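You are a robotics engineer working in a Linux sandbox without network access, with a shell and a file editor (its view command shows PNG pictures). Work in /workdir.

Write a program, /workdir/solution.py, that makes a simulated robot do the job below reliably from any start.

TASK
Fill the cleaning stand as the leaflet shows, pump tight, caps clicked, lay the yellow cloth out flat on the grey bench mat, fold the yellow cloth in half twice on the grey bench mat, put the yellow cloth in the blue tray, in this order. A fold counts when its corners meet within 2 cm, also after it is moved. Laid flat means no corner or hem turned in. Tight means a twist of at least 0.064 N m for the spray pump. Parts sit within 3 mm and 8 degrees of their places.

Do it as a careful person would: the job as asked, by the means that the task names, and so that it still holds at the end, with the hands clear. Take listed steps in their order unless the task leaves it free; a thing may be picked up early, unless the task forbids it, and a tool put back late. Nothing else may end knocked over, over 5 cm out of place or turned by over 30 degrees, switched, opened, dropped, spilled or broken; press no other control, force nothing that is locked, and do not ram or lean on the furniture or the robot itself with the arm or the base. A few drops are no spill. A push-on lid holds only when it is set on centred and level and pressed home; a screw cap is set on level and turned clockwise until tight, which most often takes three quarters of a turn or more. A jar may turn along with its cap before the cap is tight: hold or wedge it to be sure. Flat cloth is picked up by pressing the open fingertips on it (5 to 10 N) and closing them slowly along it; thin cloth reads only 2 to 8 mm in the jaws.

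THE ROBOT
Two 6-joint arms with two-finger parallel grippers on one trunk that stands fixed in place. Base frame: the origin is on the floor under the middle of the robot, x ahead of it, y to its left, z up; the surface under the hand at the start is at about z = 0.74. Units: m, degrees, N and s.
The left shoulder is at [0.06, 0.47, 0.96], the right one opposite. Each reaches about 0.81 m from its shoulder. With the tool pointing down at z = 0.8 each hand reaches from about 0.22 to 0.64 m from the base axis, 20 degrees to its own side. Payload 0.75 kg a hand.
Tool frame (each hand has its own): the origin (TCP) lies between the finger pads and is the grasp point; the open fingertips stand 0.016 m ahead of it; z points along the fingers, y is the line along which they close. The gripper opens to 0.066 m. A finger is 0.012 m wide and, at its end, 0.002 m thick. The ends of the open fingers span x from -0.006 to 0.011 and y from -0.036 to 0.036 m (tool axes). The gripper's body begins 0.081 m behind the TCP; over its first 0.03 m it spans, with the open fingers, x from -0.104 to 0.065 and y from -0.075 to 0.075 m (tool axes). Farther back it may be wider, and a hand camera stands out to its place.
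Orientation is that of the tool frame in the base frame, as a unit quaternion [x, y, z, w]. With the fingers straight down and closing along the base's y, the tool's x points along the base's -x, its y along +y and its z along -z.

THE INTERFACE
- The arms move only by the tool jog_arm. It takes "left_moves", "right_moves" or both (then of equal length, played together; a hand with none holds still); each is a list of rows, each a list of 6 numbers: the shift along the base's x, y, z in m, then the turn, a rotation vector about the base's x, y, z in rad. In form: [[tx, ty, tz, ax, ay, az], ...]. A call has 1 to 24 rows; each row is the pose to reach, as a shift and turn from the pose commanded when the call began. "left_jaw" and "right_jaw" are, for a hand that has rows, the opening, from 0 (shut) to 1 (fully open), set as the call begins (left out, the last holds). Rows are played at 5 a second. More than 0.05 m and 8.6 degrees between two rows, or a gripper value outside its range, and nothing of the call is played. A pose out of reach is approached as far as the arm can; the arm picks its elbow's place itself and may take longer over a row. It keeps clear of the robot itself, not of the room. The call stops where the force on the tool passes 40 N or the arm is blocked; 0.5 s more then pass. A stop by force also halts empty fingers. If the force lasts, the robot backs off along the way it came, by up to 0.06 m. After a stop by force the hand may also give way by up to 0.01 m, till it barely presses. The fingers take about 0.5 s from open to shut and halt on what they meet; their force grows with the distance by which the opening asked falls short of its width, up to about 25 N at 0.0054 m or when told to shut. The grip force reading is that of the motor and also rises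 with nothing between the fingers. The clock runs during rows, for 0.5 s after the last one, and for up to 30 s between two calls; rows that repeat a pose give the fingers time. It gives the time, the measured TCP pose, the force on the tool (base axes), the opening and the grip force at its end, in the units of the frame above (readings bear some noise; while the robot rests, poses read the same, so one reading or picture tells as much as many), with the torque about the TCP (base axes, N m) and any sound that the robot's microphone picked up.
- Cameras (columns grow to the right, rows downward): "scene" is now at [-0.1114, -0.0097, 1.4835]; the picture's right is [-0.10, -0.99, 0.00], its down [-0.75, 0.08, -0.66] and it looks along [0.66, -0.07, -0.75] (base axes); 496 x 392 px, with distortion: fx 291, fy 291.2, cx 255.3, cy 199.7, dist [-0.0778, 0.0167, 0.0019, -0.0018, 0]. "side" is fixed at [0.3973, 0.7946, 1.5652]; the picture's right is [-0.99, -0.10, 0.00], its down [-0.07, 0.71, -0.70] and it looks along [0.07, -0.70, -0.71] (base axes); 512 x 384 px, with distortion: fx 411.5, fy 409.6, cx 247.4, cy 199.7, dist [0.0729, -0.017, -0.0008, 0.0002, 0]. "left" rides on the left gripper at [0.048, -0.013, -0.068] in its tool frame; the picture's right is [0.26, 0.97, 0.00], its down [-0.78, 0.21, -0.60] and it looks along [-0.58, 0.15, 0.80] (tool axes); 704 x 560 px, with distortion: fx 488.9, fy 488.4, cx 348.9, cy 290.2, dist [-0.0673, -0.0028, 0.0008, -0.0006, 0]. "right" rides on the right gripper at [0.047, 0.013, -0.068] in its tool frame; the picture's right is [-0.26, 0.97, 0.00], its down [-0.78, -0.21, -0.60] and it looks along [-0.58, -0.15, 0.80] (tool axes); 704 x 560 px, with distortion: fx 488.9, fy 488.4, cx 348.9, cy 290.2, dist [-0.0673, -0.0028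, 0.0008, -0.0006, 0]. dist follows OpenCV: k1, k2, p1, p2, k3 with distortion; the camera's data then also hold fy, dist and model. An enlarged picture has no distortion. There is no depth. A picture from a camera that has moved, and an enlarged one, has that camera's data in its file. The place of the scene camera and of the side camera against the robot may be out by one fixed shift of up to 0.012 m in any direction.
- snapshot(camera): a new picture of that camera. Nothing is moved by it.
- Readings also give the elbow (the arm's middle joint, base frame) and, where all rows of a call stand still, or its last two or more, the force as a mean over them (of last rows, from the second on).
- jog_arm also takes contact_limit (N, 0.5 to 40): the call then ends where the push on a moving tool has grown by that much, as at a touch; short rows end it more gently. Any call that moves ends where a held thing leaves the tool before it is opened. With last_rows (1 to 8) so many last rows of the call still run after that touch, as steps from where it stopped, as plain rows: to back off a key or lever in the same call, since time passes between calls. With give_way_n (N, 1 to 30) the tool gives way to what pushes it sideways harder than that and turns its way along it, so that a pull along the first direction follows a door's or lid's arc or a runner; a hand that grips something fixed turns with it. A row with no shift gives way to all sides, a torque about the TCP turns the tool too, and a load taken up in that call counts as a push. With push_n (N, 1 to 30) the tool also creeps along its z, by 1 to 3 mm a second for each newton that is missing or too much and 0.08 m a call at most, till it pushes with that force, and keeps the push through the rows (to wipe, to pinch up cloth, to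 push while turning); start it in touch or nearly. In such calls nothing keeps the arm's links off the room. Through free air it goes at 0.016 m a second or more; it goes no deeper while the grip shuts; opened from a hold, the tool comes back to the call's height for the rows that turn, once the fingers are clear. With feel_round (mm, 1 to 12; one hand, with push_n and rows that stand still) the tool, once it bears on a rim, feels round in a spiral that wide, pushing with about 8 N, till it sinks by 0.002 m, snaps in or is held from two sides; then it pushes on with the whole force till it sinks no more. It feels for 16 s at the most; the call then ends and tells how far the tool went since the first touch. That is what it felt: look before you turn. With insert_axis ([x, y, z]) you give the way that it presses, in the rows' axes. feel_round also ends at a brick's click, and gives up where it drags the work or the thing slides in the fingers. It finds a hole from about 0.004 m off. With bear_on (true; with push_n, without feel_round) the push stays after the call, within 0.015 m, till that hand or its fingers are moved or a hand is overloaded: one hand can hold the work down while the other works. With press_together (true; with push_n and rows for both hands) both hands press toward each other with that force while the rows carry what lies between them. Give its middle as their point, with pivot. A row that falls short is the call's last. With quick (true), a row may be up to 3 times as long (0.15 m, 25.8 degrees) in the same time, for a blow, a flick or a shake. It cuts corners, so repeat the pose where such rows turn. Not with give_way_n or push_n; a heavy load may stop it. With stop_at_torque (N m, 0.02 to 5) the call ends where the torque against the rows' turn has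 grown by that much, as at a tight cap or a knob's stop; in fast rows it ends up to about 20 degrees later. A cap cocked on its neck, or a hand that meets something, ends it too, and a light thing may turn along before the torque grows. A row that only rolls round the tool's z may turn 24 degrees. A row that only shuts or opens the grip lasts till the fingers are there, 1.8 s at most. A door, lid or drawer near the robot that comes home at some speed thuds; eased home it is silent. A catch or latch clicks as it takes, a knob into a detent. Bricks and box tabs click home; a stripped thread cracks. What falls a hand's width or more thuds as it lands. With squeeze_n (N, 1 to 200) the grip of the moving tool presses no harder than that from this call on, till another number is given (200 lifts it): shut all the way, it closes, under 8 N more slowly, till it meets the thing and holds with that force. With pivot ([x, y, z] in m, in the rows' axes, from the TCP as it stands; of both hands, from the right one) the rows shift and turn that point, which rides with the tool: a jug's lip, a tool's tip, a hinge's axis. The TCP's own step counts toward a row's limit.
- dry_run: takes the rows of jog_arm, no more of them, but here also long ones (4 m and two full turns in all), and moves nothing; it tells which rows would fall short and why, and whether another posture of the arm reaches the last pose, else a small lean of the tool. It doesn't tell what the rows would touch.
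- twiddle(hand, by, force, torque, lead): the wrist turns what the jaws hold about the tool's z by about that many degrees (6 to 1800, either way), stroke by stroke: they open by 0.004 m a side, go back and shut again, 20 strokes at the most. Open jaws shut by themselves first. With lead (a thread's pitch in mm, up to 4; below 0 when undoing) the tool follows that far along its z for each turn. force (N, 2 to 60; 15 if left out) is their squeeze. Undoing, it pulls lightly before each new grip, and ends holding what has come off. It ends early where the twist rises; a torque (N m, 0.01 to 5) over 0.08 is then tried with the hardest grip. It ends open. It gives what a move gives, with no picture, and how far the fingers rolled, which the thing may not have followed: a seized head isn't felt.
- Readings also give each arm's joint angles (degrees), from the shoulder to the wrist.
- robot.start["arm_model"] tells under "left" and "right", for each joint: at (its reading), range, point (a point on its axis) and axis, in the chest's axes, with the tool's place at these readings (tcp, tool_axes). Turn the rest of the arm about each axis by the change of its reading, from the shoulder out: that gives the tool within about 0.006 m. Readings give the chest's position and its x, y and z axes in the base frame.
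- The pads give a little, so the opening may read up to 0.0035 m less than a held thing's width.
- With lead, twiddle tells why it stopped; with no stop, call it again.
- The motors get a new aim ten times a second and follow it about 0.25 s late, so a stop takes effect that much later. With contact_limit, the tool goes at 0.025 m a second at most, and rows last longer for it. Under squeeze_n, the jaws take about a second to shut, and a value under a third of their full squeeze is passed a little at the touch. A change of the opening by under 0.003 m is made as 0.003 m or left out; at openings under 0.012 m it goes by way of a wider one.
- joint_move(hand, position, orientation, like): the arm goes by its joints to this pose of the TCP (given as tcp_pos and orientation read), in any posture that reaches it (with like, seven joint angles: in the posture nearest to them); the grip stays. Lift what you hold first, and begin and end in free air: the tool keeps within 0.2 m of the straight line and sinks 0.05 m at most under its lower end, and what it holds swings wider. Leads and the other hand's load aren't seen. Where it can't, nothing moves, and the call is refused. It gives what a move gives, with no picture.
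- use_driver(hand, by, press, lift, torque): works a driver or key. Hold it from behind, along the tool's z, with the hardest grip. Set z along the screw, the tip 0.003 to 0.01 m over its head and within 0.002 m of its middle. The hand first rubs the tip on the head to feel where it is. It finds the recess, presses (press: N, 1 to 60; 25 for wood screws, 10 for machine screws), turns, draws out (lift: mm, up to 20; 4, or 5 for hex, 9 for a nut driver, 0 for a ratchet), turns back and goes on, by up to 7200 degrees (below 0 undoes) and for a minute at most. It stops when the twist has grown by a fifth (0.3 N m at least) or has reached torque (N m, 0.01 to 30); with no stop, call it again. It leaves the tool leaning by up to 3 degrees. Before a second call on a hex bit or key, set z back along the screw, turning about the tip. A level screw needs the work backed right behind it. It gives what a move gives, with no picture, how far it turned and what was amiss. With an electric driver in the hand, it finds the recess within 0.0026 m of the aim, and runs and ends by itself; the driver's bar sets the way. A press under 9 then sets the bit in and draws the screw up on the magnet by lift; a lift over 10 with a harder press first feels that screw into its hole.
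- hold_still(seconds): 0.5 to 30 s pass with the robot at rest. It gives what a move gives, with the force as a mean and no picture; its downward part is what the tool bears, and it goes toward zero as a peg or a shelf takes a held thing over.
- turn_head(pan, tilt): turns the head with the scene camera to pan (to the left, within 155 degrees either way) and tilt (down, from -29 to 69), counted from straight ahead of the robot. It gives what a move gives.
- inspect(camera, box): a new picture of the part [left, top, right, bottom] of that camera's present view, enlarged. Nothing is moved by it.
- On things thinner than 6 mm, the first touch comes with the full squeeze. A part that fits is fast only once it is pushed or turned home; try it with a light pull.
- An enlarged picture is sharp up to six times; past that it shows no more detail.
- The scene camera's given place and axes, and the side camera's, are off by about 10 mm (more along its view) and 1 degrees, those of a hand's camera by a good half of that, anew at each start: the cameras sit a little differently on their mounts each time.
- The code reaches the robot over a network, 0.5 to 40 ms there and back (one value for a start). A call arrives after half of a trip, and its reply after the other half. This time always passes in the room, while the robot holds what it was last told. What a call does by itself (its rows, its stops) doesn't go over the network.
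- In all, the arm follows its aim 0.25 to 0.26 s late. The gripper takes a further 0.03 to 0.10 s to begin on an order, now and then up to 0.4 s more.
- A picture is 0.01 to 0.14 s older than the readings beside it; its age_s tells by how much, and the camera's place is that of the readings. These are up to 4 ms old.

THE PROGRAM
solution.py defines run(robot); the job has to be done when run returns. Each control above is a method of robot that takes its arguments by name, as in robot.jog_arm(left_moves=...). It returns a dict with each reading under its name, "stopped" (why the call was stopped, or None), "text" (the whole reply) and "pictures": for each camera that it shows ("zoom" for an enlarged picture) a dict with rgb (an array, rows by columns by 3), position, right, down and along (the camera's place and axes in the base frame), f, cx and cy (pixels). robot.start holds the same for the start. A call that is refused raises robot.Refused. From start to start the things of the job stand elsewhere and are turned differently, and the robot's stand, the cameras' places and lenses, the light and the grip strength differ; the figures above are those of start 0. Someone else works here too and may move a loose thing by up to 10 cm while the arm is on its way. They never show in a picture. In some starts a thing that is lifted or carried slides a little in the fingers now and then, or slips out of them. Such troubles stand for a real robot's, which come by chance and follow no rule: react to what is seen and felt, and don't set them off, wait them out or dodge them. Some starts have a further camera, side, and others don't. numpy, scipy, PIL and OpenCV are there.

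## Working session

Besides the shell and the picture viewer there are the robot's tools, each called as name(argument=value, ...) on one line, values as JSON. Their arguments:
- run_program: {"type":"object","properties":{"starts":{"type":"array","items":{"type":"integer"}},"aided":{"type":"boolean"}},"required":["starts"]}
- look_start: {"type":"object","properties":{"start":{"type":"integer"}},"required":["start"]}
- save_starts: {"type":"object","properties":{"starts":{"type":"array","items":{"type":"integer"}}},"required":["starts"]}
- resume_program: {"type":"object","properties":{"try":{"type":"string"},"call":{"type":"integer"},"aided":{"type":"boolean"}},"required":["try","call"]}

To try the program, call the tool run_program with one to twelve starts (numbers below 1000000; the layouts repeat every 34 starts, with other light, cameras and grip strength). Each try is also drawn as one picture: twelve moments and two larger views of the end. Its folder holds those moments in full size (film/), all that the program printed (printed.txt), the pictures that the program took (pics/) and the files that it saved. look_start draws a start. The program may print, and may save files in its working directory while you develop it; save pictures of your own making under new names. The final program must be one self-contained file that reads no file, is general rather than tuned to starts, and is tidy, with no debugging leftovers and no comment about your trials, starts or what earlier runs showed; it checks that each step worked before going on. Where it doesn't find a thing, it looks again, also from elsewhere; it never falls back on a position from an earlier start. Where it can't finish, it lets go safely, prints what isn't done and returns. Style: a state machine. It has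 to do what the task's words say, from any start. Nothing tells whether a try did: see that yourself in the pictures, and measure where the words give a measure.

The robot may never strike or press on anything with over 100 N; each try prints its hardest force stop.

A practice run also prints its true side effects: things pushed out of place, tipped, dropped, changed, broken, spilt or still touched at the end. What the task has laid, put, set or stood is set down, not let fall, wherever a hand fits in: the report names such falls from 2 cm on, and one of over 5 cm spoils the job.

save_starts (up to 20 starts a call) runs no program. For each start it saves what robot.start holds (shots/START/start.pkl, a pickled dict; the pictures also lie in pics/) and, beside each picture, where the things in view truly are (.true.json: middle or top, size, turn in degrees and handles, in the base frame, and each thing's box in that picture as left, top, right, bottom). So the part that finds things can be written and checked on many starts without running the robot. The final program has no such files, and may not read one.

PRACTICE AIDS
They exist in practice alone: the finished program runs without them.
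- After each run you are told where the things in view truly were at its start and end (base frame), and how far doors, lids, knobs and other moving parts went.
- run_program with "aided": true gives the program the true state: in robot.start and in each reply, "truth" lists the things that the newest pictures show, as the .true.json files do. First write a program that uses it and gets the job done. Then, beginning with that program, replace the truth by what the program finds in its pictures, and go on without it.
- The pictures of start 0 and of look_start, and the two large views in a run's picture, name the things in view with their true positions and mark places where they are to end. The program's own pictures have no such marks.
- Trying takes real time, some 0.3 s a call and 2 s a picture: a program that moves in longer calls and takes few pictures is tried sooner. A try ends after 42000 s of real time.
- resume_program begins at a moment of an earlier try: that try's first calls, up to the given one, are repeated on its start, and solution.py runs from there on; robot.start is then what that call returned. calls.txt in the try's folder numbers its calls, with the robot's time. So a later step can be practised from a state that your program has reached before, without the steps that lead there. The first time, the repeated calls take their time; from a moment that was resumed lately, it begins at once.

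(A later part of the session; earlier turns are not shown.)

```bash
cd /workdir; cat parts/p72_mover.py parts/p75_stand.py
```

```text
class Mover:
    """Takes the hands through free air."""

    def __init__(self, bench):
        self.bench, self.cell, self.planner = bench, bench.cell, Planner(bench)

    def travel(self, goals, width=None, load=None):
        """Go to a pose for each hand, on a clear route; load is the grip on a part that comes along."""
        arms, paths = self.cell.arms, {}
        for hand, goal in goals.items():
            legs = self.planner.route(hand, arms[hand].pose, goal, max(arms[hand].width, width or 0), load)
            paths[hand] = [pose for leg in legs for pose in leg + leg[-1:]][:-1]
        self.cell.follow(paths, None if width is None else dict.fromkeys(goals, width))
        for hand, goal in goals.items():
            if length(arms[hand].pose.p - goal.p) > 0.009:
                self.cell.anchor(hand, goal)
            if length(arms[hand].pose.p - goal.p) > 0.014:
                raise Trouble(f"the {hand} hand falls short")

    def park(self, hands=HANDS):
        away = {hand: PARKED[hand] for hand in hands if length(self.cell.arms[hand].pose.p - PARKED[hand].p) > 0.03}
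        if away:
            self.travel(away)

    def withdraw(self, hand):
        """Open the fingers and take the hand up and away, from wherever it has come to a stop."""
        arm = self.cell.arms[hand]
        if length(arm.pose.p - PARKED[hand].p) > 0.03:
            if arm.width < 0.055:
                self.cell.grip({hand: arm.width + 0.012}, 2, squeeze_n=200)
            back = arm.pose * HOVER
            rise = UP * max(0, TABLE + 0.15 - arm.pose.p[2])
            high = pulled_in(hand, back.shifted(rise + 0.03 * unit(at_height(PARKED[hand].p - back.p, 0))))
            self.cell.play({hand: arm.aims_along(straight(hand, arm.pose, back, 0.012) + straight(hand, back, high, 0.025))})
            self.cell.anchor(hand, high)
            try:
                self.park([hand])
            except Trouble:
                self.cell.anchor(hand, PARKED[hand])


# ---------------------------------------------------------------- filling the stand

CLICK_FORCES = (9, 15, 21, 27, 33, 39)
COLLAR_GRIP, COLLAR_SQUEEZE = (0.0645, 0.014, 0.002), 16
STROKE_STEP, TURN_BETWEEN_LOOKS = 8 * DEG, 300 * DEG
THREAD_TRAVEL, BOTTLE_PLAY = 0.0045, 0.006
TIGHT_TWIST, TWIST_READINGS = 0.145, 5
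NUDGES = np.array([[0, 0, 0], [0, 0, 0], [1, 1, 0], [-1, -1, 0], [1, -1, 0], [-1, 1, 0]]) * MM


def seat_of(name, base):
    return base.pose * Pose(np.r_[HOLES.get(name, (0, 0))[:2], MOUNTS[name][1]] * MM, np.eye(3))


def entry_of(name):
    return (MOUNTS[name][2] - MOUNTS[name][1]) * MM


def wobble(shift, rise, tilt):
    return twists(np.diag([shift, shift, rise]), np.eye(3)[:2] * tilt)


class Fitter(Mover):
    """Picks the parts up and mounts them."""

    def __init__(self, bench):
        super().__init__(bench)
        self.hand, self.load, self.origin = "left", None, None
        self.twists = []

    @property
    def arm(self):
        return self.cell.arms[self.hand]

    def use(self, hand):
        self.park(set(HANDS) - {hand})
        self.hand = hand

    def glide(self, *legs):
        """Go straight from pose to pose; each leg is a pose and the length of the rows that lead to it."""
        starts = [self.arm.pose] + [pose for pose, _ in legs]
        self.cell.follow({self.hand: [pose for start, (end, step) in zip(starts, legs)
                                      for pose in straight(self.hand, start, end, step)]})

    def plan(self, name):
        """The next transfer of a part, and whether it leads to the part's seat."""
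        start, end = self.bench.things[name].pose, seat_of(name, self.bench.things[MOUNTS[name][0]])
        end = Pose(end.p, np.eye(3))
        direct = self.planner.transfer(name, start, end, entry_of(name))
        if direct and direct.cost < 90:
            return direct, True
        relay = self.planner.relay(name, start, end, entry_of(name))
        if not direct and not relay:
            raise Trouble(f"no grip on the {name} is within reach")
        return (relay, False) if relay and (not direct or relay.cost < direct.cost) else (direct, True)

    def hover_over(self, grip, tool, gap):
        """Go near a part with open fingers, and look whether and exactly where it is; returns the tool pose to suit."""
        name = grip.name
        thing = self.bench.things[name]
        before = thing.pose
        self.travel({self.hand: tool * HOVER}, grip.opening(gap))
        views, others = [self.cell.view(self.hand)], self.bench.others(name)
        found = Thing(thing.shape, before)
        if name in self.bench.mounted:
            edges = fit_edges(found, views, wobble(1.5 * MM, 1.5 * MM, 2 * DEG), others)
        else:
            edges = home_in(found, views, others)
        note("  hover", name, edges, before.offset_to(found.pose)[:3] * 1e3)
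        if edges < (0.35 if name in self.bench.mounted else 0.52):
            self.bench.forget(name)
            raise Trouble(f"the {name} is not where it was")
        thing.pose = found.pose
        tool = (found.pose * before.inverse() * tool if is_lying(thing)
                else tool.shifted(found.point(grip.height) - before.world(UP * grip.height)))
        if self.bench.arm_room(self.hand, tool, self.arm.width, [name, MOUNTS[name][0]][:1 + (MOUNTS[name][0] in PARTS)]) < -MM:
            raise Trouble(f"the {name} needs another grip")
        return tool

    def reach_round(self, grip, tool):
        """Bring the open fingers round a part."""
        self.glide((tool.toward(tool * HOVER, 0.25), 0.025), (tool, 0.008))
        note("  at", self.arm.pose.offset_to(tool)[:3] * 1e3)
        if length(self.arm.pose.p - tool.p) > 0.007:
            raise Trouble(f"the fingers did not get round the {grip.name}")

    def close_on(self, grip, squeeze):
        opening = self.arm.width
        self.cell.grip({self.hand: 0}, 2, squeeze_n=squeeze)
        note("  width", self.arm.width * 1e3, grip.width * 1e3)
        if not 0.65 * grip.width < self.arm.width < grip.width + 0.004:
            self.let_go(opening)
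            raise Trouble(f"the fingers did not close on the {grip.name}")

    def pick(self, transfer):
        grip = transfer.grip
        self.use(transfer.hand)
        self.reach_round(grip, self.hover_over(grip, transfer.pick.tool, transfer.pick.gap))
        self.close_on(grip, grip.part.squeeze)
        part = self.bench.things.pop(grip.name)
        axis = self.arm.pose.R.T @ part.pose.R[:, 2] * [1, 0, 1]
        middle = self.arm.pose.local(part.point(grip.height)) * [1, 0, 1]
        grip.held = Pose(middle - unit(axis) * grip.height, turn_between(grip.held.R[:, 2], axis) @ grip.held.R)
        self.load, self.origin = grip, self.arm.pose
        self.glide((self.arm.pose.shifted(UP * 0.03), 0.012))
        self.check_hold()

    def check_hold(self):
        grip = self.load
        if self.arm.width < grip.width * 0.4:
            self.load = None
            raise Trouble(f"the {grip.name} has slipped out of the fingers")

    def carry(self, goal):
        self.travel({self.hand: goal}, load=self.load)
        self.check_hold()

    def let_go(self, width):
        """Open the fingers and draw them back."""
        self.cell.grip({self.hand: width}, squeeze_n=200)
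        self.load = None
        clear = self.arm.pose * HOVER
        self.glide((self.arm.pose.toward(clear, 0.3), 0.01), (clear, 0.025))
        if not self.arm.anchored:
            self.cell.anchor(self.hand, clear)

    def set_down(self, tool, place):
        """Put the load down at a place on the bench, with the tool about at that pose."""
        grip = self.load
        self.carry(tool.shifted(UP * 0.028))
        self.refit_load([self.cell.view(self.hand)])
        self.glide((self.tool_for(place).shifted(-UP * 0.002), 0.007))
        self.let_go(grip.opening(0.012))
        self.bench.things[grip.name] = Thing(grip.part.shape, place)
        if home_in(self.bench.things[grip.name], [self.cell.view(self.hand)], self.bench.others(grip.name)) < 0.45:
            self.bench.forget(grip.name)
            raise Trouble(f"the {grip.name} did not stay where it was put")

    def put_back(self):
        """Put the load, if there is one, down where it was taken; if that has failed before, right below the hand."""
        grip, origin = self.load, self.origin
        if grip:
            self.origin = None
            if origin:
                self.carry(origin.shifted(UP * 0.028))
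                self.glide((origin, 0.007))
            else:
                drop = (self.arm.pose * grip.held).world(grip.part.skin)[:, 2].min() - TABLE
                path = straight(self.hand, self.arm.pose, self.arm.pose.shifted(-UP * drop), 0.007)
                self.cell.play({self.hand: self.arm.aims_along(path)}, contact_limit=20)
            self.let_go(grip.opening(0.012))

    def tool_for(self, place):
        """The tool pose, turned as little as may be, that holds the load's axis on that of the place."""
        held, tool = self.load.held, self.arm.pose
        R = turn_between(tool.R @ held.R[:, 2], place.R[:, 2]) @ tool.R
        return Pose(place.p - R @ held.p, R)

    def refit_load(self, views):
        """Find how the part sits in the fingers now."""
        grip, held, tool, others = self.load, self.load.held, self.arm.pose, self.bench.others()
        thing, pivot = Thing(grip.part.shape, tool * held), tool.R @ held.R[:, 2] * grip.height
        x, y, z = tool.R.T
        freedom = twists([x * 1.5 * MM, y * 0.5 * MM, z * 1.5 * MM], [y * 2.5 * DEG, x * 0.7 * DEG, z * 0.7 * DEG], pivot)
        edges = fit_edges(thing, views, freedom, others)
        if edges < 0.6:
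            other = Thing(thing.shape, tool * held)
            for step in (2.0, 1.0):
                steps = np.arange(-6, 7)[:, None] * step
                take_best(other, views, grid_of(twists(steps * x * MM), twists(steps * z * MM),
                                                twists(turns=steps * y * 2 * DEG, about=pivot)), others, step * MM)
            edges, thing = max((edges, thing), (fit_edges(other, views, freedom, others) - 0.03, other), key=lambda pair: pair[0])
        note("  in hand", edges, (tool.inverse() * thing.pose).p * 1e3 - held.p * 1e3,
             angle_between(thing.pose.R[:, 2], tool.R @ held.R[:, 2]) / DEG)
        grip.held = tool.inverse() * thing.pose

    def sight_seat(self):
        """Look at the held part and its seat together; returns the seat as the hand's camera has it."""
        bench, name = self.bench, self.load.name
        base_name = MOUNTS[name][0]
        base = bench.things[base_name]
        rim = seat_of(name, base).p + UP * entry_of(name)
        views = [self.cell.view(self.hand), self.cell.view("scene", rim + UP * 0.02, 0.07)]
        others = bench.others(base_name) + [Thing(PARTS[name].shape, self.arm.pose * self.load.held)]
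        if base_name != "stand":
            note("  base", fit_edges(base, views, wobble(0.7 * MM, 0.5 * MM, 1 * DEG), others))
        near = Thing(base.shape, base.pose)
        e1 = fit_edges(near, views[:1], twists(np.diag([1.5, 1.5, 0.5]) * MM), others)
        far = Thing(base.shape, near.pose)
        e2 = fit_edges(far, views[1:], twists(views[1].pose.R.T[:2] * 2 * MM), others)
        note("  sight", e1, e2, (near.pose.p - base.pose.p) * 1e3, (far.pose.p - near.pose.p) * 1e3)
        views[1].pose = views[1].pose.shifted(near.pose.p - far.pose.p)
        self.refit_load(views)
        return seat_of(name, near)

    def insert(self):
        """Lower the load into its seat; where it lands on the rim, lift it, look and try again."""
        entry = entry_of(self.load.name)
        caught = max(entry - 0.008, 0)
        self.cell.heard = ""
        for nudge in NUDGES:
            seat = self.sight_seat()
            goal = self.tool_for(Pose(seat.p + nudge, np.eye(3)))
            self.glide((goal.shifted(UP * (entry + 0.006)), 0.008), (goal.shifted(UP * caught), 0.004))
            note("  caught", goal.shifted(UP * caught).offset_to(self.arm.pose)[:3] * 1e3)
            if self.arm.pose.p[2] < goal.p[2] + caught + 0.005:
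                self.glide((goal.shifted(-UP * 0.0015), 0.005))
                note("  in", goal.offset_to(self.arm.pose)[:3] * 1e3)
                if self.arm.pose.p[2] < goal.p[2] + 0.005:
                    return seat
            self.glide((goal.shifted(UP * (entry + 0.012)), 0.008))
            self.check_hold()
        raise Trouble(f"the {self.load.name} does not go into its place")

    def press_home(self, name):
        """Press on the cap with the shut fingertips, harder and harder, till it clicks; returns whether it did."""
        cap, R = self.bench.things[name], self.arm.pose.R
        tips = np.concatenate(finger_pieces(0)[:2]) @ R.T
        weights = np.exp((tips[:, 2].min() - tips[:, 2]) / (0.7 * MM))
        touch = Pose(cap.point(cap.shape.height) - weights @ tips / weights.sum(), R)
        self.travel({self.hand: touch.shifted(UP * 0.025)}, 0)
        self.cell.heard = ""
        self.glide((touch.shifted(UP * 0.008), 0.008), (touch.shifted(-UP * 0.001), 0.003))
        rest = self.arm.aim
        for force in CLICK_FORCES:
            if "snap" not in self.cell.heard and self.arm.anchored and self.arm.force[2] < 33:
                self.cell.play({self.hand: [rest + self.arm.pushing(-UP * force)] * 2})
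                note("  press", force, (self.arm.pose.p - touch.p) * 1e3, self.arm.force)
        self.glide((self.arm.pose.shifted(UP * 0.02), 0.008))
        self.let_go(0.04)
        return "snap" in self.cell.heard

    def sight_mounted(self, name, seat):
        """The part, as the cameras see it on or about its seat, and the share of its edges that show."""
        views = [self.cell.view(self.hand), self.cell.view("scene", seat.p + UP * 0.04, 0.07)]
        thing, others, axis = Thing(PARTS[name].shape, seat), self.bench.others(name), seat.R[:, 2]
        take_best(thing, views, twists(np.outer(np.arange(-8 if name == "spray pump" else -2, 9) * MM, axis)), others)
        edges = fit_edges(thing, views, wobble(1 * MM, 1.5 * MM, 2.5 * DEG), others)
        if edges < 0.55:
            other, leans = Thing(thing.shape, seat), np.arange(-24, 25, 4)[:, None] * DEG
            take_best(other, views, grid_of(twists(np.outer(np.arange(0, 26, 3) * MM, axis)),
                                            *(twists(turns=leans * way, about=axis * 0.012) for way in np.eye(3)[:2])),
                      others, 2 * MM)
            rival = fit_edges(other, views, wobble(2 * MM, 2 * MM, 3 * DEG), others)
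            if rival > edges + 0.08:
                return other, rival
        return thing, edges

    def check_mount(self, name, seat):
        """Look whether the part sits in its place; if it leans or stands proud there, note how."""
        thing, edges = self.sight_mounted(name, seat)
        off = thing.pose.p - seat.p
        note("  mounted", name, edges, off * 1e3, angle_between(thing.pose.R[:, 2], UP) / DEG)
        if edges < 0.4:
            self.bench.forget(name)
            raise Trouble(f"the {name} is not in its place")
        self.bench.things[name] = thing
        if length(off[:2]) > 0.004 or off[2] > 0.005 or angle_between(thing.pose.R[:, 2], UP) > 7 * DEG:
            self.bench.mounted.discard(name)
            raise Trouble(f"the {name} does not sit right")
        if name in HOLES:
            thing.pose.p[2] = seat.p[2]
        self.bench.mounted.add(name)

    def screwing_stroke(self):
        """A grip on the pump's collar from above, and the longest clockwise run of tool poses that is clear."""
        pump, best = self.bench.things["spray pump"], (0, None, None)
        for lean in (0, 6, 12, 18):
            grip = Grip("spray pump", lean * DEG, *COLLAR_GRIP)
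            tools = [Pose(pump.point(grip.height) - UP * grip.height, rot_z(-yaw)) * grip.held.inverse()
                     for yaw in np.arange(0, 2 * np.pi, STROKE_STEP)]
            clear = [all(within_reach("left", pose) and self.bench.arm_room(
                "left", pose, grip.opening(0.014), ["spray pump", "spray bottle"]) > 0.003 for pose in (tool, tool * HOVER))
                for tool in tools]
            for fits, run in itertools.groupby(zip(clear * 2, tools * 2), key=lambda pair: pair[0]):
                run = [tool for _, tool in run]
                if fits and len(run) - lean > best[0]:
                    best = len(run) - lean, grip, run
        if not best[1]:
            raise Trouble("the hand has no room to turn the pump")
        return best[1:]

    def wedging(self, aim, force):
        """The joint aim, with the wrist led aside so that one finger jams the bottle in its hole with that force."""
        side = unit(at_height(forward(self.hand, aim).R[:, 1], 0))
        wrist = jacobian(self.hand, aim)[:3, 3:5]
        lead = np.linalg.lstsq(wrist, side * BOTTLE_PLAY, rcond=None)[0] + COMPLIANCE[3:5] * (force * side @ wrist)
        return aim + np.r_[0, 0, 0, lead, 0]

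    def feels_tight(self):
        """Whether the twist has stayed high over the last readings."""
        return len(self.twists) >= TWIST_READINGS and np.mean(self.twists[-TWIST_READINGS:]) > TIGHT_TWIST

    def twist(self, tools, wedge):
        """Turn the held pump through these poses and read the twist on the way; returns how many it went through."""
        arm, done = self.arm, 0
        aims = arm.aims_along(tools)
        for rows in np.array_split(aims, max(1, len(aims) // 6)):
            if self.cell.play({self.hand: [self.wedging(aim, wedge) for aim in rows]}) or arm.width < 0.015:
                raise Trouble("the pump has slipped in the fingers")
            done += len(rows)
            self.twists.append(-arm.torque @ forward(self.hand, arm.q).R[:, 2])
            note("  twisted", done, "%.2f" % self.twists[-1], tools[done - 1].offset_to(arm.pose)[:3] * 1e3, arm.force, arm.width)
            probe("twist")
            if self.feels_tight():
                break
        self.cell.play({self.hand: [aims[done - 1]]})
        return done

    def tighten(self, wedge):
        """Screw the pump on, stroke by stroke, till it feels tight or it is time to look at it."""
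        self.use("left")
        grip, tools = self.screwing_stroke()
        first = self.hover_over(grip, tools[0], 0.014)
        tools = [tool.shifted(first.p - tools[0].p) for tool in tools]
        turned = 0
        while True:
            self.reach_round(grip, tools[0])
            self.close_on(grip, COLLAR_SQUEEZE)
            done = self.twist(tools, wedge)
            turned += done * STROKE_STEP
            if self.feels_tight() or turned > TURN_BETWEEN_LOOKS:
                return self.let_go(grip.opening(0.014))
            self.cell.grip({self.hand: grip.opening(0.014)})
            self.cell.follow({self.hand: [tool.toward(tool * HOVER, 0.2) for tool in tools[done - 1::-1]]})

    def screwed_down(self):
        """How far the pump has gone down the bottle's neck."""
        seat = seat_of("spray pump", self.bench.things["spray bottle"])
        self.check_mount("spray pump", seat)
        return seat.p[2] - self.bench.things["spray pump"].pose.p[2]
```

```bash
cd /workdir; cat parts/p80_outline.py parts/p90_job.py; cat dev/e8.py dev/e_probe.py
```

```text
# ---------------------------------------------------------------- seeing the cloth

CLOTH_SIDE, LAYER = 0.30, 0.004
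OUTLINE_STEP = 0.002


def cloth_mask(view):
    """The pixels of the largest yellow patch."""
    redness, blueness, bright = np.moveaxis(tones(view), -1, 0)
    yellow = (blueness < -0.4) & (redness > -0.15) & (redness < 0.1 - 0.22 * blueness) & (bright > -1.8)
    yellow = cv2.morphologyEx(yellow.astype(np.uint8), cv2.MORPH_OPEN, np.ones((3, 3)))
    count, labels, stats, _ = cv2.connectedComponentsWithStats(yellow)
    if count < 2 or stats[1:, cv2.CC_STAT_AREA].max() < 300:
        raise Trouble("the cloth is not in sight")
    return ndimage.binary_fill_holes(labels == 1 + stats[1:, cv2.CC_STAT_AREA].argmax())


class Corner:
    """A corner of the cloth's outline: where it is, the ways along its two edges, and how like a sewn corner it is."""

    def __init__(self, points, shown, index):
        self.index, self.place = index, points[index]
        near, far = (points.take(index + np.array([steps, -steps]), 0, mode="wrap") for steps in (5, 22))
        self.edges = unit(far - near)
        self.inward = unit(self.edges.sum(0))
        tip_angle, angle = angle_between(*(near - self.place)), angle_between(*(far - self.place))
        self.quality = ramp(tip_angle, 140 * DEG, 100 * DEG) * ramp(angle, 135 * DEG, 100 * DEG)
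        self.sharpness = ramp(angle, 80 * DEG, 50 * DEG)
        self.quality *= shown.take(index + np.arange(-10, 11), mode="wrap").all()


class Outline:
    """The cloth's outline, anticlockwise, as one picture shows it if the cloth lies so many layers high."""

    def __init__(self, view, layers=1):
        self.view, self.mask = view, cloth_mask(view)
        contours = cv2.findContours(self.mask.astype(np.uint8), cv2.RETR_EXTERNAL, cv2.CHAIN_APPROX_NONE)[0]
        pixels = ndimage.gaussian_filter1d(max(contours, key=len)[:, 0].astype(float), 1.2, 0, mode="wrap")
        points = view.on_level(pixels, TABLE + layers * LAYER)
        area = np.cross(points, np.roll(points, -1, 0))[:, 2].sum() / 2
        points, self.area = points[::int(np.sign(area))], abs(area)
        run = np.r_[0, np.cumsum(length(np.diff(points, axis=0)))]
        self.points = np.array([np.interp(np.arange(0, run[-1], OUTLINE_STEP), run, axis) for axis in points.T]).T
        self.shown = view.shows(view.project(self.points), 3)
        self.middle = (self.points.min(0) + self.points.max(0)) / 2
        bend = sum(self.bends(steps) for steps in (4, 8, 14)) / 3
        peaks = np.flatnonzero((bend == ndimage.maximum_filter1d(bend, 25, mode="wrap")) & (bend > 35 * DEG))
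        self.corners = [Corner(self.points, self.shown, index) for index in peaks]

    def bends(self, steps):
        """How far the outline turns left at each point, taken over so many steps either way."""
        before, after = self.points - np.roll(self.points, steps, 0), np.roll(self.points, -steps, 0) - self.points
        return np.arctan2(np.cross(before, after)[:, 2], (before * after).sum(1))

    def run_between(self, first, second):
        """The length of the outline from one corner on to the other."""
        return (second.index - first.index) % len(self.points) * OUTLINE_STEP

    def quad(self):
        """The four outermost points: near left, near right, far right, far left."""
        skew = cv2.minAreaRect(self.points[:, :2].astype(np.float32))[2]
        skew = ((skew + 45) % 90 - 45) * DEG
        return np.array([self.points[(self.points @ heading(skew + way * DEG)).argmax()] for way in (135, 225, 315, 45)])

    def height_on_ray(self, eye, point):
        """Where the ray from another eye to a point of the table first meets this picture's cloth, from below; or None."""
        ray = point + np.outer(np.arange(0, 0.07, 0.002), (eye - point) / (eye - point)[2])
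        pixels = self.view.project(ray)
        meets = self.view.pick(self.mask, pixels) & self.view.shows(pixels)
        return ray[meets.argmax()] if meets.any() else None


def corner_near(outlines, place, inward, reach, least_quality=0.15):
    """Where the outlines have a corner that opens that way, within reach of the place; or None."""
    found = [corner.place for outline in outlines for corner in outline.corners
             if corner.quality > least_quality and length(corner.place - place) < reach and corner.inward @ inward > 0.8]
    return np.mean(found, 0) if found else None


def sides_of(quad):
    """The lengths of the near, right, far and left side."""
    return length(np.roll(quad, -1, 0) - quad)


def area_of(quad):
    return length(np.cross(quad[2] - quad[0], quad[3] - quad[1])) / 2


# ---------------------------------------------------------------- the state machine

STEPS = [("mount", "spray bottle"), ("mount", "spray pump"), ("tighten", "spray pump"), ("mount", "blue cap"),
         ("click", "blue cap"), ("mount", "dust brush"), ("mount", "swab tube"), ("mount", "green cap"),
         ("click", "green cap"), ("mount", "dust blower")]
CLOTH_STEPS = ["lay the cloth out flat", "fold the cloth", "fold the cloth again", "put the cloth in the tray"]
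MOST_TRIES = {"survey": 3, "mount": 7, "tighten": 8, "click": 2, "spread": 24, "fold": 10, "stow": 5, "recover": 40}


def folds_shown(outline):
    """How many neat folds the cloth has by its outline, or None if it has no neat shape."""
    quad = outline.quad()
    sides, fill = sides_of(quad), outline.area / area_of(quad)
    note("  SHAPE", sides * 1e3, length(quad[:2] - quad[2:]) * 1e3, "fill %.3f area %.3f" % (fill, outline.area / 0.09),
         [round(c.quality, 1) for c in outline.corners])
    wide, deep = sides[::2], sides[1::2]
    square = all(corner_near([outline], point, unit(quad.mean(0) - point), 0.012, 0.5) is not None for point in quad)
    if square and outline.area > 0.93 * CLOTH_SIDE ** 2 and sides.min() > 0.281 and sides.max() < 0.32:
        return 0
    if fill > 0.9 and wide.min() > 0.27 and wide.max() < 0.325 and deep.min() > 0.12 and deep.max() < 0.175:
        return 1
    if fill > 0.88 and sides.min() > 0.115 and sides.max() < 0.185:
        return 2
    return None


class Job:
    """Each state does one thing, checks it and returns the next state; any trouble leads to recover."""

    def __init__(self, robot):
        self.cell = Cell(robot)
        self.bench = Bench(self.cell)
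        self.fitter, self.folder = Fitter(self.bench), Folder(self.bench)
        self.tries, self.fastened = Counter(), set()
        self.name, self.transfer, self.outline = None, None, None
        self.folds_made, self.cloth_done = 0, 0
        self.resume = self.survey

    def run(self):
        state = self.survey
        while state:
            try:
                note("STATE", state.__name__, self.name)
                state = state()
            except Trouble as trouble:
                note(f"Trouble in {state.__name__}: {trouble}.")
                state = self.recover if self.may_try("recover") else self.finish

    def may_try(self, action, name=None):
        self.tries[action, name] += 1
        return self.tries[action, name] <= MOST_TRIES[action]

    def is_done(self, action, name):
        return name in (self.bench.mounted if action == "mount" else self.fastened)

    def survey(self):
        if not self.may_try("survey"):
            return self.finish
        for hand in HANDS:
            self.cell.anchor(hand, PARKED[hand])
        self.bench.survey()
        probe("survey")
        self.resume = self.choose
        return self.choose

    def choose(self):
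        """The first step at the stand that is still to be done and may still be tried."""
        self.fastened &= self.bench.mounted
        for action, name in STEPS:
            base = MOUNTS[name][0] if action == "mount" else name
            if not self.is_done(action, name) and base in self.bench.mounted | {"stand"} and self.may_try(action, name):
                self.name = name
                return {"mount": self.fetch, "tighten": self.tighten, "click": self.click}[action]
        self.resume = self.judge_cloth
        return self.judge_cloth

    def fetch(self):
        """Pick the part up; if that hand cannot mount it so, put it where it can be taken better."""
        fitter, bench = self.fitter, self.bench
        if self.name not in bench.things:
            self.search()
        self.transfer, direct = fitter.plan(self.name)
        between = self.transfer.place.tool * self.transfer.grip.held
        fitter.pick(self.transfer)
        if direct:
            return self.mount
        fitter.set_down(self.transfer.place.tool, between)
        return self.choose

    def search(self):
        """Look for a missing part with the hands' cameras, over another stretch of the mat each time."""
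        self.fitter.park()
        stretch = (0.2, 0.45, 0.1, 0.65)[self.tries["mount", self.name] % 4]
        self.bench.refresh(self.bench.look_round(self.bench.mat_point(0.26, stretch)))
        if self.name not in self.bench.things:
            raise Trouble(f"the {self.name} is not in sight")

    def mount(self):
        fitter, name = self.fitter, self.name
        fitter.carry(self.transfer.place.tool.shifted(UP * (entry_of(name) + 0.025)))
        seat = fitter.insert()
        fitter.let_go(self.transfer.grip.opening(0.009))
        fitter.check_mount(name, seat)
        probe("mounted", name)
        if name.endswith("cap") and "snap" in self.cell.heard:
            self.fastened.add(name)
        return self.choose

    def tighten(self):
        fitter = self.fitter
        fitter.tighten(wedge=min(8 + self.tries["tighten", self.name], 13))
        down = fitter.screwed_down()
        note("  screwed", fitter.feels_tight(), down * 1e3)
        probe("mounted", self.name)
        if fitter.feels_tight():
            fitter.twists.clear()
            if down > THREAD_TRAVEL:
                self.fastened.add(self.name)
        return self.choose

    def click(self):
        fitter, name = self.fitter, self.name
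        clicked = fitter.press_home(name)
        fitter.check_mount(name, seat_of(name, self.bench.things[MOUNTS[name][0]]))
        probe("mounted", name)
        if clicked:
            self.fastened.add(name)
        return self.choose

    def judge_cloth(self):
        """Look how far the cloth has got; only folds that were made from the flat count."""
        self.outline = self.folder.look(2 ** self.folds_made)
        probe("judge")
        folds = folds_shown(self.outline)
        if folds is None or folds > self.folds_made:
            self.cloth_done = self.folds_made = 0
            return self.spread if self.may_try("spread") else self.finish
        self.cloth_done = folds + 1
        if folds < 2:
            return self.fold if self.may_try("fold") else self.finish
        if np.abs(self.bench.things["tray"].pose.local(self.outline.points)[:, :2]).max() < 0.107:
            self.cloth_done = len(CLOTH_STEPS)
            return self.finish
        return self.stow if self.may_try("stow") else self.finish

    def spread(self):
        self.folder.open_up(self.outline, boldness=min(0.15 * (self.tries["spread", None] - 1), 1.0))
        return self.judge_cloth

    def fold(self):
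        self.folds_made = self.cloth_done
        (self.folder.fold_first if self.folds_made == 1 else self.folder.fold_second)(self.outline)
        return self.judge_cloth

    def stow(self):
        self.bench.find_again("tray")
        self.folder.stow(self.outline)
        return self.judge_cloth

    def let_go_safely(self):
        self.folder.put_down()
        self.fitter.put_back()
        for hand in HANDS:
            self.fitter.withdraw(hand)

    def recover(self):
        """Empty the hands, take them out of the way, and look where things are now."""
        self.let_go_safely()
        if self.resume == self.choose:
            self.bench.refresh()
        return self.resume

    def finish(self):
        try:
            self.let_go_safely()
        except Trouble as trouble:
            note(f"The hands are not clear: {trouble}.")
        left = [f"{action} the {name}" for action, name in STEPS if not self.is_done(action, name)]
        left += CLOTH_STEPS[self.cloth_done:]
        note("Not done: " + ", ".join(left) + "." if left else "The job is done.")


def run(robot):
    Job(robot).run()
exec(open('/workdir/dev/e_common.py').read())
exec(open('/workdir/dev/e_probe.py').read())
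class Late(Exception): pass
def exp(robot):
    global JOB
    JOB=Job(robot); F=JOB.folder
    cycles=[(35,45,35),(26,24,18)][::1 if S%2 else -1]
    old,oldj=JOB.fold,JOB.judge_cloth
    def fold():
        global FOLD_BITE,BITE,HANGING,STRIP_HOLD
        if JOB.cloth_done==1 and cycles and TAP.t<480:
            b,short,rb=cycles.pop(0); FOLD_BITE=b*MM
            F.fold([(JOB.outline.quad(),{"left":(0,BESIDE),"right":(1,BESIDE)},1)],short*MM)
            o=F.look(1); probe('judge'); folds_shown(o); q=o.quad()
            pair=tuple(min(o.corners,key=lambda c:length(c.place-p)) for p in (q[3],q[2]))
            F.choices=lambda *a:[(1,pair)]; BITE=rb*MM; HANGING=CLOTH_SIDE-BITE
            try: F.open_up(o,0)
            finally: del F.choices; BITE=0.035; HANGING=CLOTH_SIDE-BITE
            return JOB.judge_cloth
        FOLD_BITE=[0.035,0.026][S//2%2]; STRIP_HOLD=[0.025,0.045,0.07][S%3]
        return old()
    def judge_cloth():
        if TAP.t>700: note('LATE'); return JOB.finish
        return oldj()
    JOB.fold,JOB.judge_cloth=fold,judge_cloth
    JOB.run()
def cloth_truth(tag):
    t=TAP.truth.get('yellow cloth')
    if not t: return
    C=np.array(t['own_corners']); D=length(C[:,None]-C[None])
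    note('  TRUE',tag,'open',t['lies_open'],'top',t['top_z'],(C*1e3).ravel().round().astype(int),'d01 12 23 30 02 13',(D[[0,1,2,3,0,1],[1,2,3,0,2,3]]*1e3).round().astype(int))
def probe(tag,name=None):
    c,b=JOB.cell,JOB.bench
    if tag=='survey':
        v=c.calibration.values; pickle.dump(v,open('cal.pkl','wb')); save(b)
        note('  found',[(n[-6:],((t.point(t.shape.height/2)-TAP.truth[n]['centre'])*1e3).round(1).tolist()) for n,t in b.things.items() if n in TAP.truth and n in PARTS],'missing',set(PARTS)-set(b.things))
    elif tag=='twist':
        T=TAP.last['left_wrist_torque']; a=c.arms['left']; lag=(a.aim-a.q)[5]/DEG
        c.view('scene',b.things['spray bottle'].point(0.06),0.07); p,bo=TAP.truth.get('spray pump'),TAP.truth.get('spray bottle')
        if p and bo: note('  TRUE twist Tz',T[2],'lag %.2f'%lag,'pump',p['yaw'],'bottle',bo['yaw'],'rel',(p['yaw']-bo['yaw']+180)%360-180,'z',p['centre'][2],bo['centre'][2],'tilt',p['tilt'],bo['tilt'])
    elif tag=='mounted':
        save(b)
        if TAP.truth: note('  TRUE',name,tru(name),tru(MOUNTS[name][0]))
    elif tag=='judge':
        save(b); cloth_truth(tag)
    elif tag=='released':
        for h in name: c.view(h)
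    elif TAP.truth:
        tips=[a.pose.p for h,a in c.arms.items() if h in JOB.folder.holding]
        pts=np.array(tips+[np.array(p) for p in TAP.truth['yellow cloth']['own_corners']]+[at_height(p,TABLE) for p in tips])
        c.view('scene',pts,0.05); cloth_truth(tag)
```

```bash
cd /workdir/dev; cat t_sp.py; cat dv.py; cat harness.py; cat mk.py
```

```text
import sys,re,glob
for d in sorted(glob.glob('/workdir/runs/%s_*'%sys.argv[1])):
    out=[]
    for l in open(d+'/notes.txt'):
        n=l[1:].split()[0] if l[0]=='[' else ''
        if 'ACTION' in l: out.append(('H' if l.count('array')>1 else 'S' if 'stuck True' in l else 'D')+n)
        elif 'TRUE judge' in l: out.append(l.split('open')[1].split()[0][:4]+('' if len(out) and out[0][-1]=='s' else ''))
        elif 'STATE judge' in l and not any(o.endswith('s]') for o in out): out.append('['+l.split()[1])
        elif 'Trouble' in l and not out[-1:]==['!'+l.split(':')[1][:26].strip()]: out.append('!'+l.split(':')[1][:26].strip())
        elif 'FOLD' in l: out.append('F'+n+('s' if not l.strip().endswith(' 0.0') else ''))
        elif 'STATE stow' in l: out.append('T'+n)
        elif 'END' in l or 'Not done' in l or 'is done' in l or 'Error' in l: out.append('|'+l.split(']')[-1].strip()[:60])
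    print(d.split('_')[-1],' '.join(out)[:900])
"""offline helpers: views from a run's log"""
import build,pickle,cv2,numpy as np
from harness import read_log
from mont import mont
sol=build.load(); globals().update({k:v for k,v in sol.__dict__.items() if not k.startswith('__')})
class Run:
    def __init__(s,name,cal=None):
        s.dir='/workdir/runs/'+name; s.L=read_log(s.dir); s.cal=Calibration(); s.cal.values=pickle.load(open(cal or s.dir+'/cal.pkl','rb'))
        s.q=[]; q={}; s.T=[]; T={}; s.w=[]; w={}
        for n,e in s.L:
            for h in HANDS:
                if h+'_tcp_pos' in e: q[h]=read_joints(h,e); w[h]=e[h+'_grip_width']
            for t in e.get('truth',[]): T[t['name']]=t
            s.q.append(dict(q)); s.T.append(dict(T)); s.w.append(dict(w))
    def tool(s,n,h): return forward(h,s.q[n][h]+s.cal.offsets(h))
    def view(s,n):
        e=s.L[n][1]; cam=e['args']['camera']; p=dict(list(e['pics'].values())[0]); p['rgb']=np.ascontiguousarray(cv2.imread(s.dir+'/img/%04d.png'%n)[...,::-1])
        bs=given_pose(p) if cam=='scene' else s.q[n][cam]; return View(p,cam,bs,s.cal.camera_pose(cam,bs))
    def shots(s): return [n for n,(name,e) in enumerate(s.L) if name in('snapshot','inspect')]
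def draw(im,v,pts,col=(0,0,255),closed=False,k=1):
    cv2.polylines(im,[np.rint(((v.project(np.asarray(pts))+0.5)*k-0.5)*16).astype(np.int32)],closed,col,1,cv2.LINE_AA,4)
def bgr(v,k=1,g=1):
    im=np.ascontiguousarray((255*(v.rgb[...,::-1]/255)**g).astype(np.uint8)); return im if k==1 else cv2.resize(im,None,fx=k,fy=k,interpolation=cv2.INTER_CUBIC)
def masked(R,n):
    v=R.view(n); P=[]
    for h in HANDS:
        p=arm_pieces(h,R.q[n][h]+R.cal.offsets(h),R.w[n][h]); P+=p[:6] if h==v.camera else p
    hide_pieces(v,P); return v
def dots(im,v,th,col=(0,0,255),k=1,others=()):
    for p in (v.project(th.edges(v,others)[0])+0.5)*k-0.5: cv2.circle(im,tuple(np.rint(p*16).astype(int)),10,col,-1,cv2.LINE_AA,4)

def shape_of(n): return PARTS[n].shape if n in PARTS else FIXTURES[n][0] if n in FIXTURES else POST if n=='post' else LEAFLET
def restored(f):
    b=Bench(None); d=pickle.load(open(f,'rb')); b.things={n:Thing(shape_of(n),Pose(*v)) for n,v in d['things'].items()}; b.mounted=d['mounted']; b.mat=d['mat']; b.heap=d['heap']; return b
"""Dev wrapper: logs calls and notes; used as solution.py's helper."""
import pickle,time,re,os,sys,traceback
import numpy as np
np.set_printoptions(precision=2,suppress=True,linewidth=220)
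class Tap:
    def __init__(s,robot):
        s.r=robot; s.Refused=robot.Refused; s.start=robot.start; s.n=0; s.t=0; s.f=open('log.pkl','wb'); s.txt=open('notes.txt','w'); s.truth={}; s.t0=time.time(); s.npic=0; s.tag=''
        s.keep('start',{},robot.start)
    def keep(s,name,k,r):
        for t in r.get('truth',[]): s.truth[t['name']]=t
        s.t=r.get('t',s.t); s.last=r
        e={a:b for a,b in r.items() if a!='pictures'}; e['pics']={c:{a:b for a,b in p.items() if a!='rgb'} for c,p in r['pictures'].items()}; e['n']=s.n; e['args']=k
        if name!='start':
            import cv2
            for c,p in r['pictures'].items():
                os.makedirs('img',exist_ok=True); cv2.imwrite('img/%04d.png'%s.n,p['rgb'][...,::-1],[cv2.IMWRITE_PNG_COMPRESSION,1])
        pickle.dump((name,e),s.f); s.f.flush()
        extra=[l for l in r.get('text','').split('\n') if not re.match(r"(t:|left[_ ]|right[_ ]|chest |head pan|taken|[\d.]+ times|truth)",l) and l.strip()]
        if name!='start' and (extra or r.get('stopped')): s.note('  <',name,r.get('stopped') or '','|',' / '.join(extra)[:300])
    def __getattr__(s,name):
        def f(**k):
            try: r=getattr(s.r,name)(**k)
            except s.Refused as e: s.note('  < REFUSED',name,e); raise
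            s.n+=1; s.keep(name,k,r); return r
        return f
    def note(s,*w): print('[%d %.0fs]'%(s.n,s.t),*w,file=s.txt,flush=True)
    def end(s): s.note('END wall %.0f cpu %.0f'%(time.time()-s.t0,time.process_time()))
def read_log(run):
    f=open(run+'/log.pkl','rb'); L=[]
    while True:
        try: L.append(pickle.load(f))
        except Exception: return L
"""mk.py exp.py -> solution.py = parts + experiment (which defines exp(robot))"""
import sys,build
src=build.source().replace('def run(robot)','def run_job(robot)')
src+='\n\nimport sys,traceback,pickle,time\nsys.path.insert(0,"/workdir/dev")\nfrom harness import Tap\ncv2.setNumThreads(1)\n'+open(sys.argv[1]).read()+'''
def run(robot):
    global note,TAP
    TAP=Tap(robot); note=TAP.note
    try: exp(TAP)
    except Exception: note(traceback.format_exc())
    TAP.end()
'''
open('/workdir/solution.py','w').write(src); compile(src,'solution.py','exec')
```

```bash
cd /workdir; grep -n -E "FOLD|flaps|ends|corner|TRUE (folded|judge|stack|taken)|SHAPE|Trouble" runs/014_start124/notes.txt | tail -60 | cut -c1-260
```

```text
48:[81 120s] Trouble in tighten: the spray pump does not sit right.
225:[302 399s] Trouble in mount: the dust blower does not go into its place.
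250:[341 445s]   TRUE judge open 0.24 top 0.802 [ 405 -138  743  470 -212  743  561 -274  743  322 -213  746] d01 12 23 30 02 13 [ 98 110 247 112 207 148]
251:[341 445s]   SHAPE [147.94 189.09  84.97 222.77] [216.59 247.87] fill 0.933 area 0.237 [np.float64(0.0), np.float64(0.4), np.float64(0.0), np.float64(0.3), np.float64(0.8), np.float64(1.0)]
262:[357 471s]   TRUE taken open 0.23 top 0.808 [ 425 -123  743  473 -212  743  548 -295  775  321 -212  746] d01 12 23 30 02 13 [101 116 243 137 214 152]
280:[374 501s]   TRUE judge open 0.4 top 0.779 [ 471 -236  743  504 -216  775  280  -49  758  399 -222  743] d01 12 23 30 02 13 [ 50 280 211  73 268 110]
281:[374 501s]   SHAPE [ 45.21 294.79  99.45 345.94] [321.32 331.15] fill 1.718 area 0.411 [np.float64(0.0), np.float64(0.3), np.float64(0.0), np.float64(0.0), np.float64(0.0), np.float64(0.0)]
291:[388 523s]   TRUE taken open 0.36 top 0.821 [ 479 -224  743  497 -225  813  273  -56  813  404 -221  743] d01 12 23 30 02 13 [ 72 281 222  75 275 116]
310:[405 550s]   TRUE judge open 0.61 top 0.77 [ 358 -430  770  252 -316  743  260  -34  743  491 -209  745] d01 12 23 30 02 13 [158 282 290 259 409 262]
311:[405 550s]   SHAPE [278.7  179.2  262.01 287.39] [423.74 261.56] fill 0.988 area 0.602 [np.float64(0.5), np.float64(0.7), np.float64(1.0), np.float64(0.0), np.float64(0.7)]
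319:[418 572s]   TRUE taken open 0.59 top 0.793 [ 345 -422  769  250 -301  743  254  -38  777  479 -218  781] d01 12 23 30 02 13 [156 265 288 244 395 247]
336:[434 599s]   TRUE judge open 0.97 top 0.76 [ 559 -339  743  518  -60  743  263  -43  746  267 -336  755] d01 12 23 30 02 13 [282 256 293 292 419 373]
337:[434 599s]   SHAPE [294.81 288.48 291.52 272.51] [416.76 394.23] fill 1.060 area 0.967 [np.float64(0.2), np.float64(1.0), np.float64(0.8), np.float64(0.9)]
346:[448 620s]   TRUE taken open 0.9 top 0.817 [ 536 -331  743  517  -36  743  276  -55  813  285 -331  817] d01 12 23 30 02 13 [296 252 276 262 386 383]
363:[464 647s]   TRUE judge open 1.0 top 0.752 [ 565 -341  743  560  -44  743  269  -44  743  270 -337  752] d01 12 23 30 02 13 [297 291 293 295 419 412]
364:[464 647s]   SHAPE [291.9  292.65 293.12 292.41] [417.39 409.94] fill 1.031 area 0.980 [np.float64(0.8), np.float64(1.0), np.float64(1.0), np.float64(0.9)]
366:[464 647s]   FOLD {'left': array([ 0.29, -0.06,  0.74]), 'right': array([ 0.29, -0.32,  0.74])} 0.035 {'left': (0, 0.016), 'right': (1, 0.016)} 0.0
367:[467 651s]   corner left [0.21 0.89 0.  ]
368:[467 651s]   corner right [-4.89  7.09  0.  ]
375:[478 668s]   TRUE taken open 0.9 top 0.818 [ 543 -332  743  524  -37  743  281  -50  802  282 -332  818] d01 12 23 30 02 13 [296 250 282 272 389 389]
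376:[478 668s]   flaps {'left': (np.float64(34.96077025145521), np.float64(15.12490452099687)), 'right': (np.float64(35.45492532583943), np.float64(-15.49968863194456))}
378:[481 670s]   ends ['left', 'right'] [None, array([ 6.55, 14.55])]
379:[482 670s]   ends ['scene'] [None, array([ 6.55, 14.55])]
381:[485 673s]   ends ['left', 'right'] [array([-14.68,  -1.63]), array([-2.95,  0.93])]
383:[487 676s]   TRUE folded open 0.5 top 0.783 [ 455 -328  743  438  -33  743  405  -41  768  423 -327  783] d01 12 23 30 02 13 [295  42 287  51 292 297]
386:[494 684s]   TRUE judge open 0.5 top 0.762 [ 455 -327  743  444  -34  743  446  -36  749  457 -329  748] d01 12 23 30 02 13 [293   7 293   6 291 295]
387:[494 684s]   SHAPE [295.02 149.1  290.61 138.28] [326.51 325.73] fill 1.050 area 0.491 [np.float64(0.6), np.float64(1.0), np.float64(0.6), np.float64(0.9)]
389:[494 684s]   FOLD {'right': array([ 0.41, -0.05,  0.74])} 0.035 {'right': (0, 0.045)} 0.0
390:[496 688s]   corner right [1.28 1.34 0.  ]
396:[505 698s]   TRUE taken open 0.48 top 0.806 [ 459 -309  743  429  -27  776  453  -37  800  460 -309  749] d01 12 23 30 02 13 [286  35 277   6 278 285]
397:[505 698s]   flaps {'right': (np.float64(35.52593814326392), np.float64(45.39973215961049))}
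399:[507 700s]   ends ['right'] [array([  1.52, -15.54]), None]
400:[508 700s]   ends ['scene'] [array([  1.52, -15.54]), array([  1.88, -10.78])]
402:[510 703s]   ends ['right'] [None, None]
403:[511 703s]   ends ['scene'] [array([2.02, 1.75]), array([0.03, 0.28])]
405:[513 705s]   TRUE folded open 0.25 top 0.798 [ 458 -232  743  444 -172  765  464 -207  793  460 -233  749] d01 12 23 30 02 13 [65 49 51  6 56 65]
```

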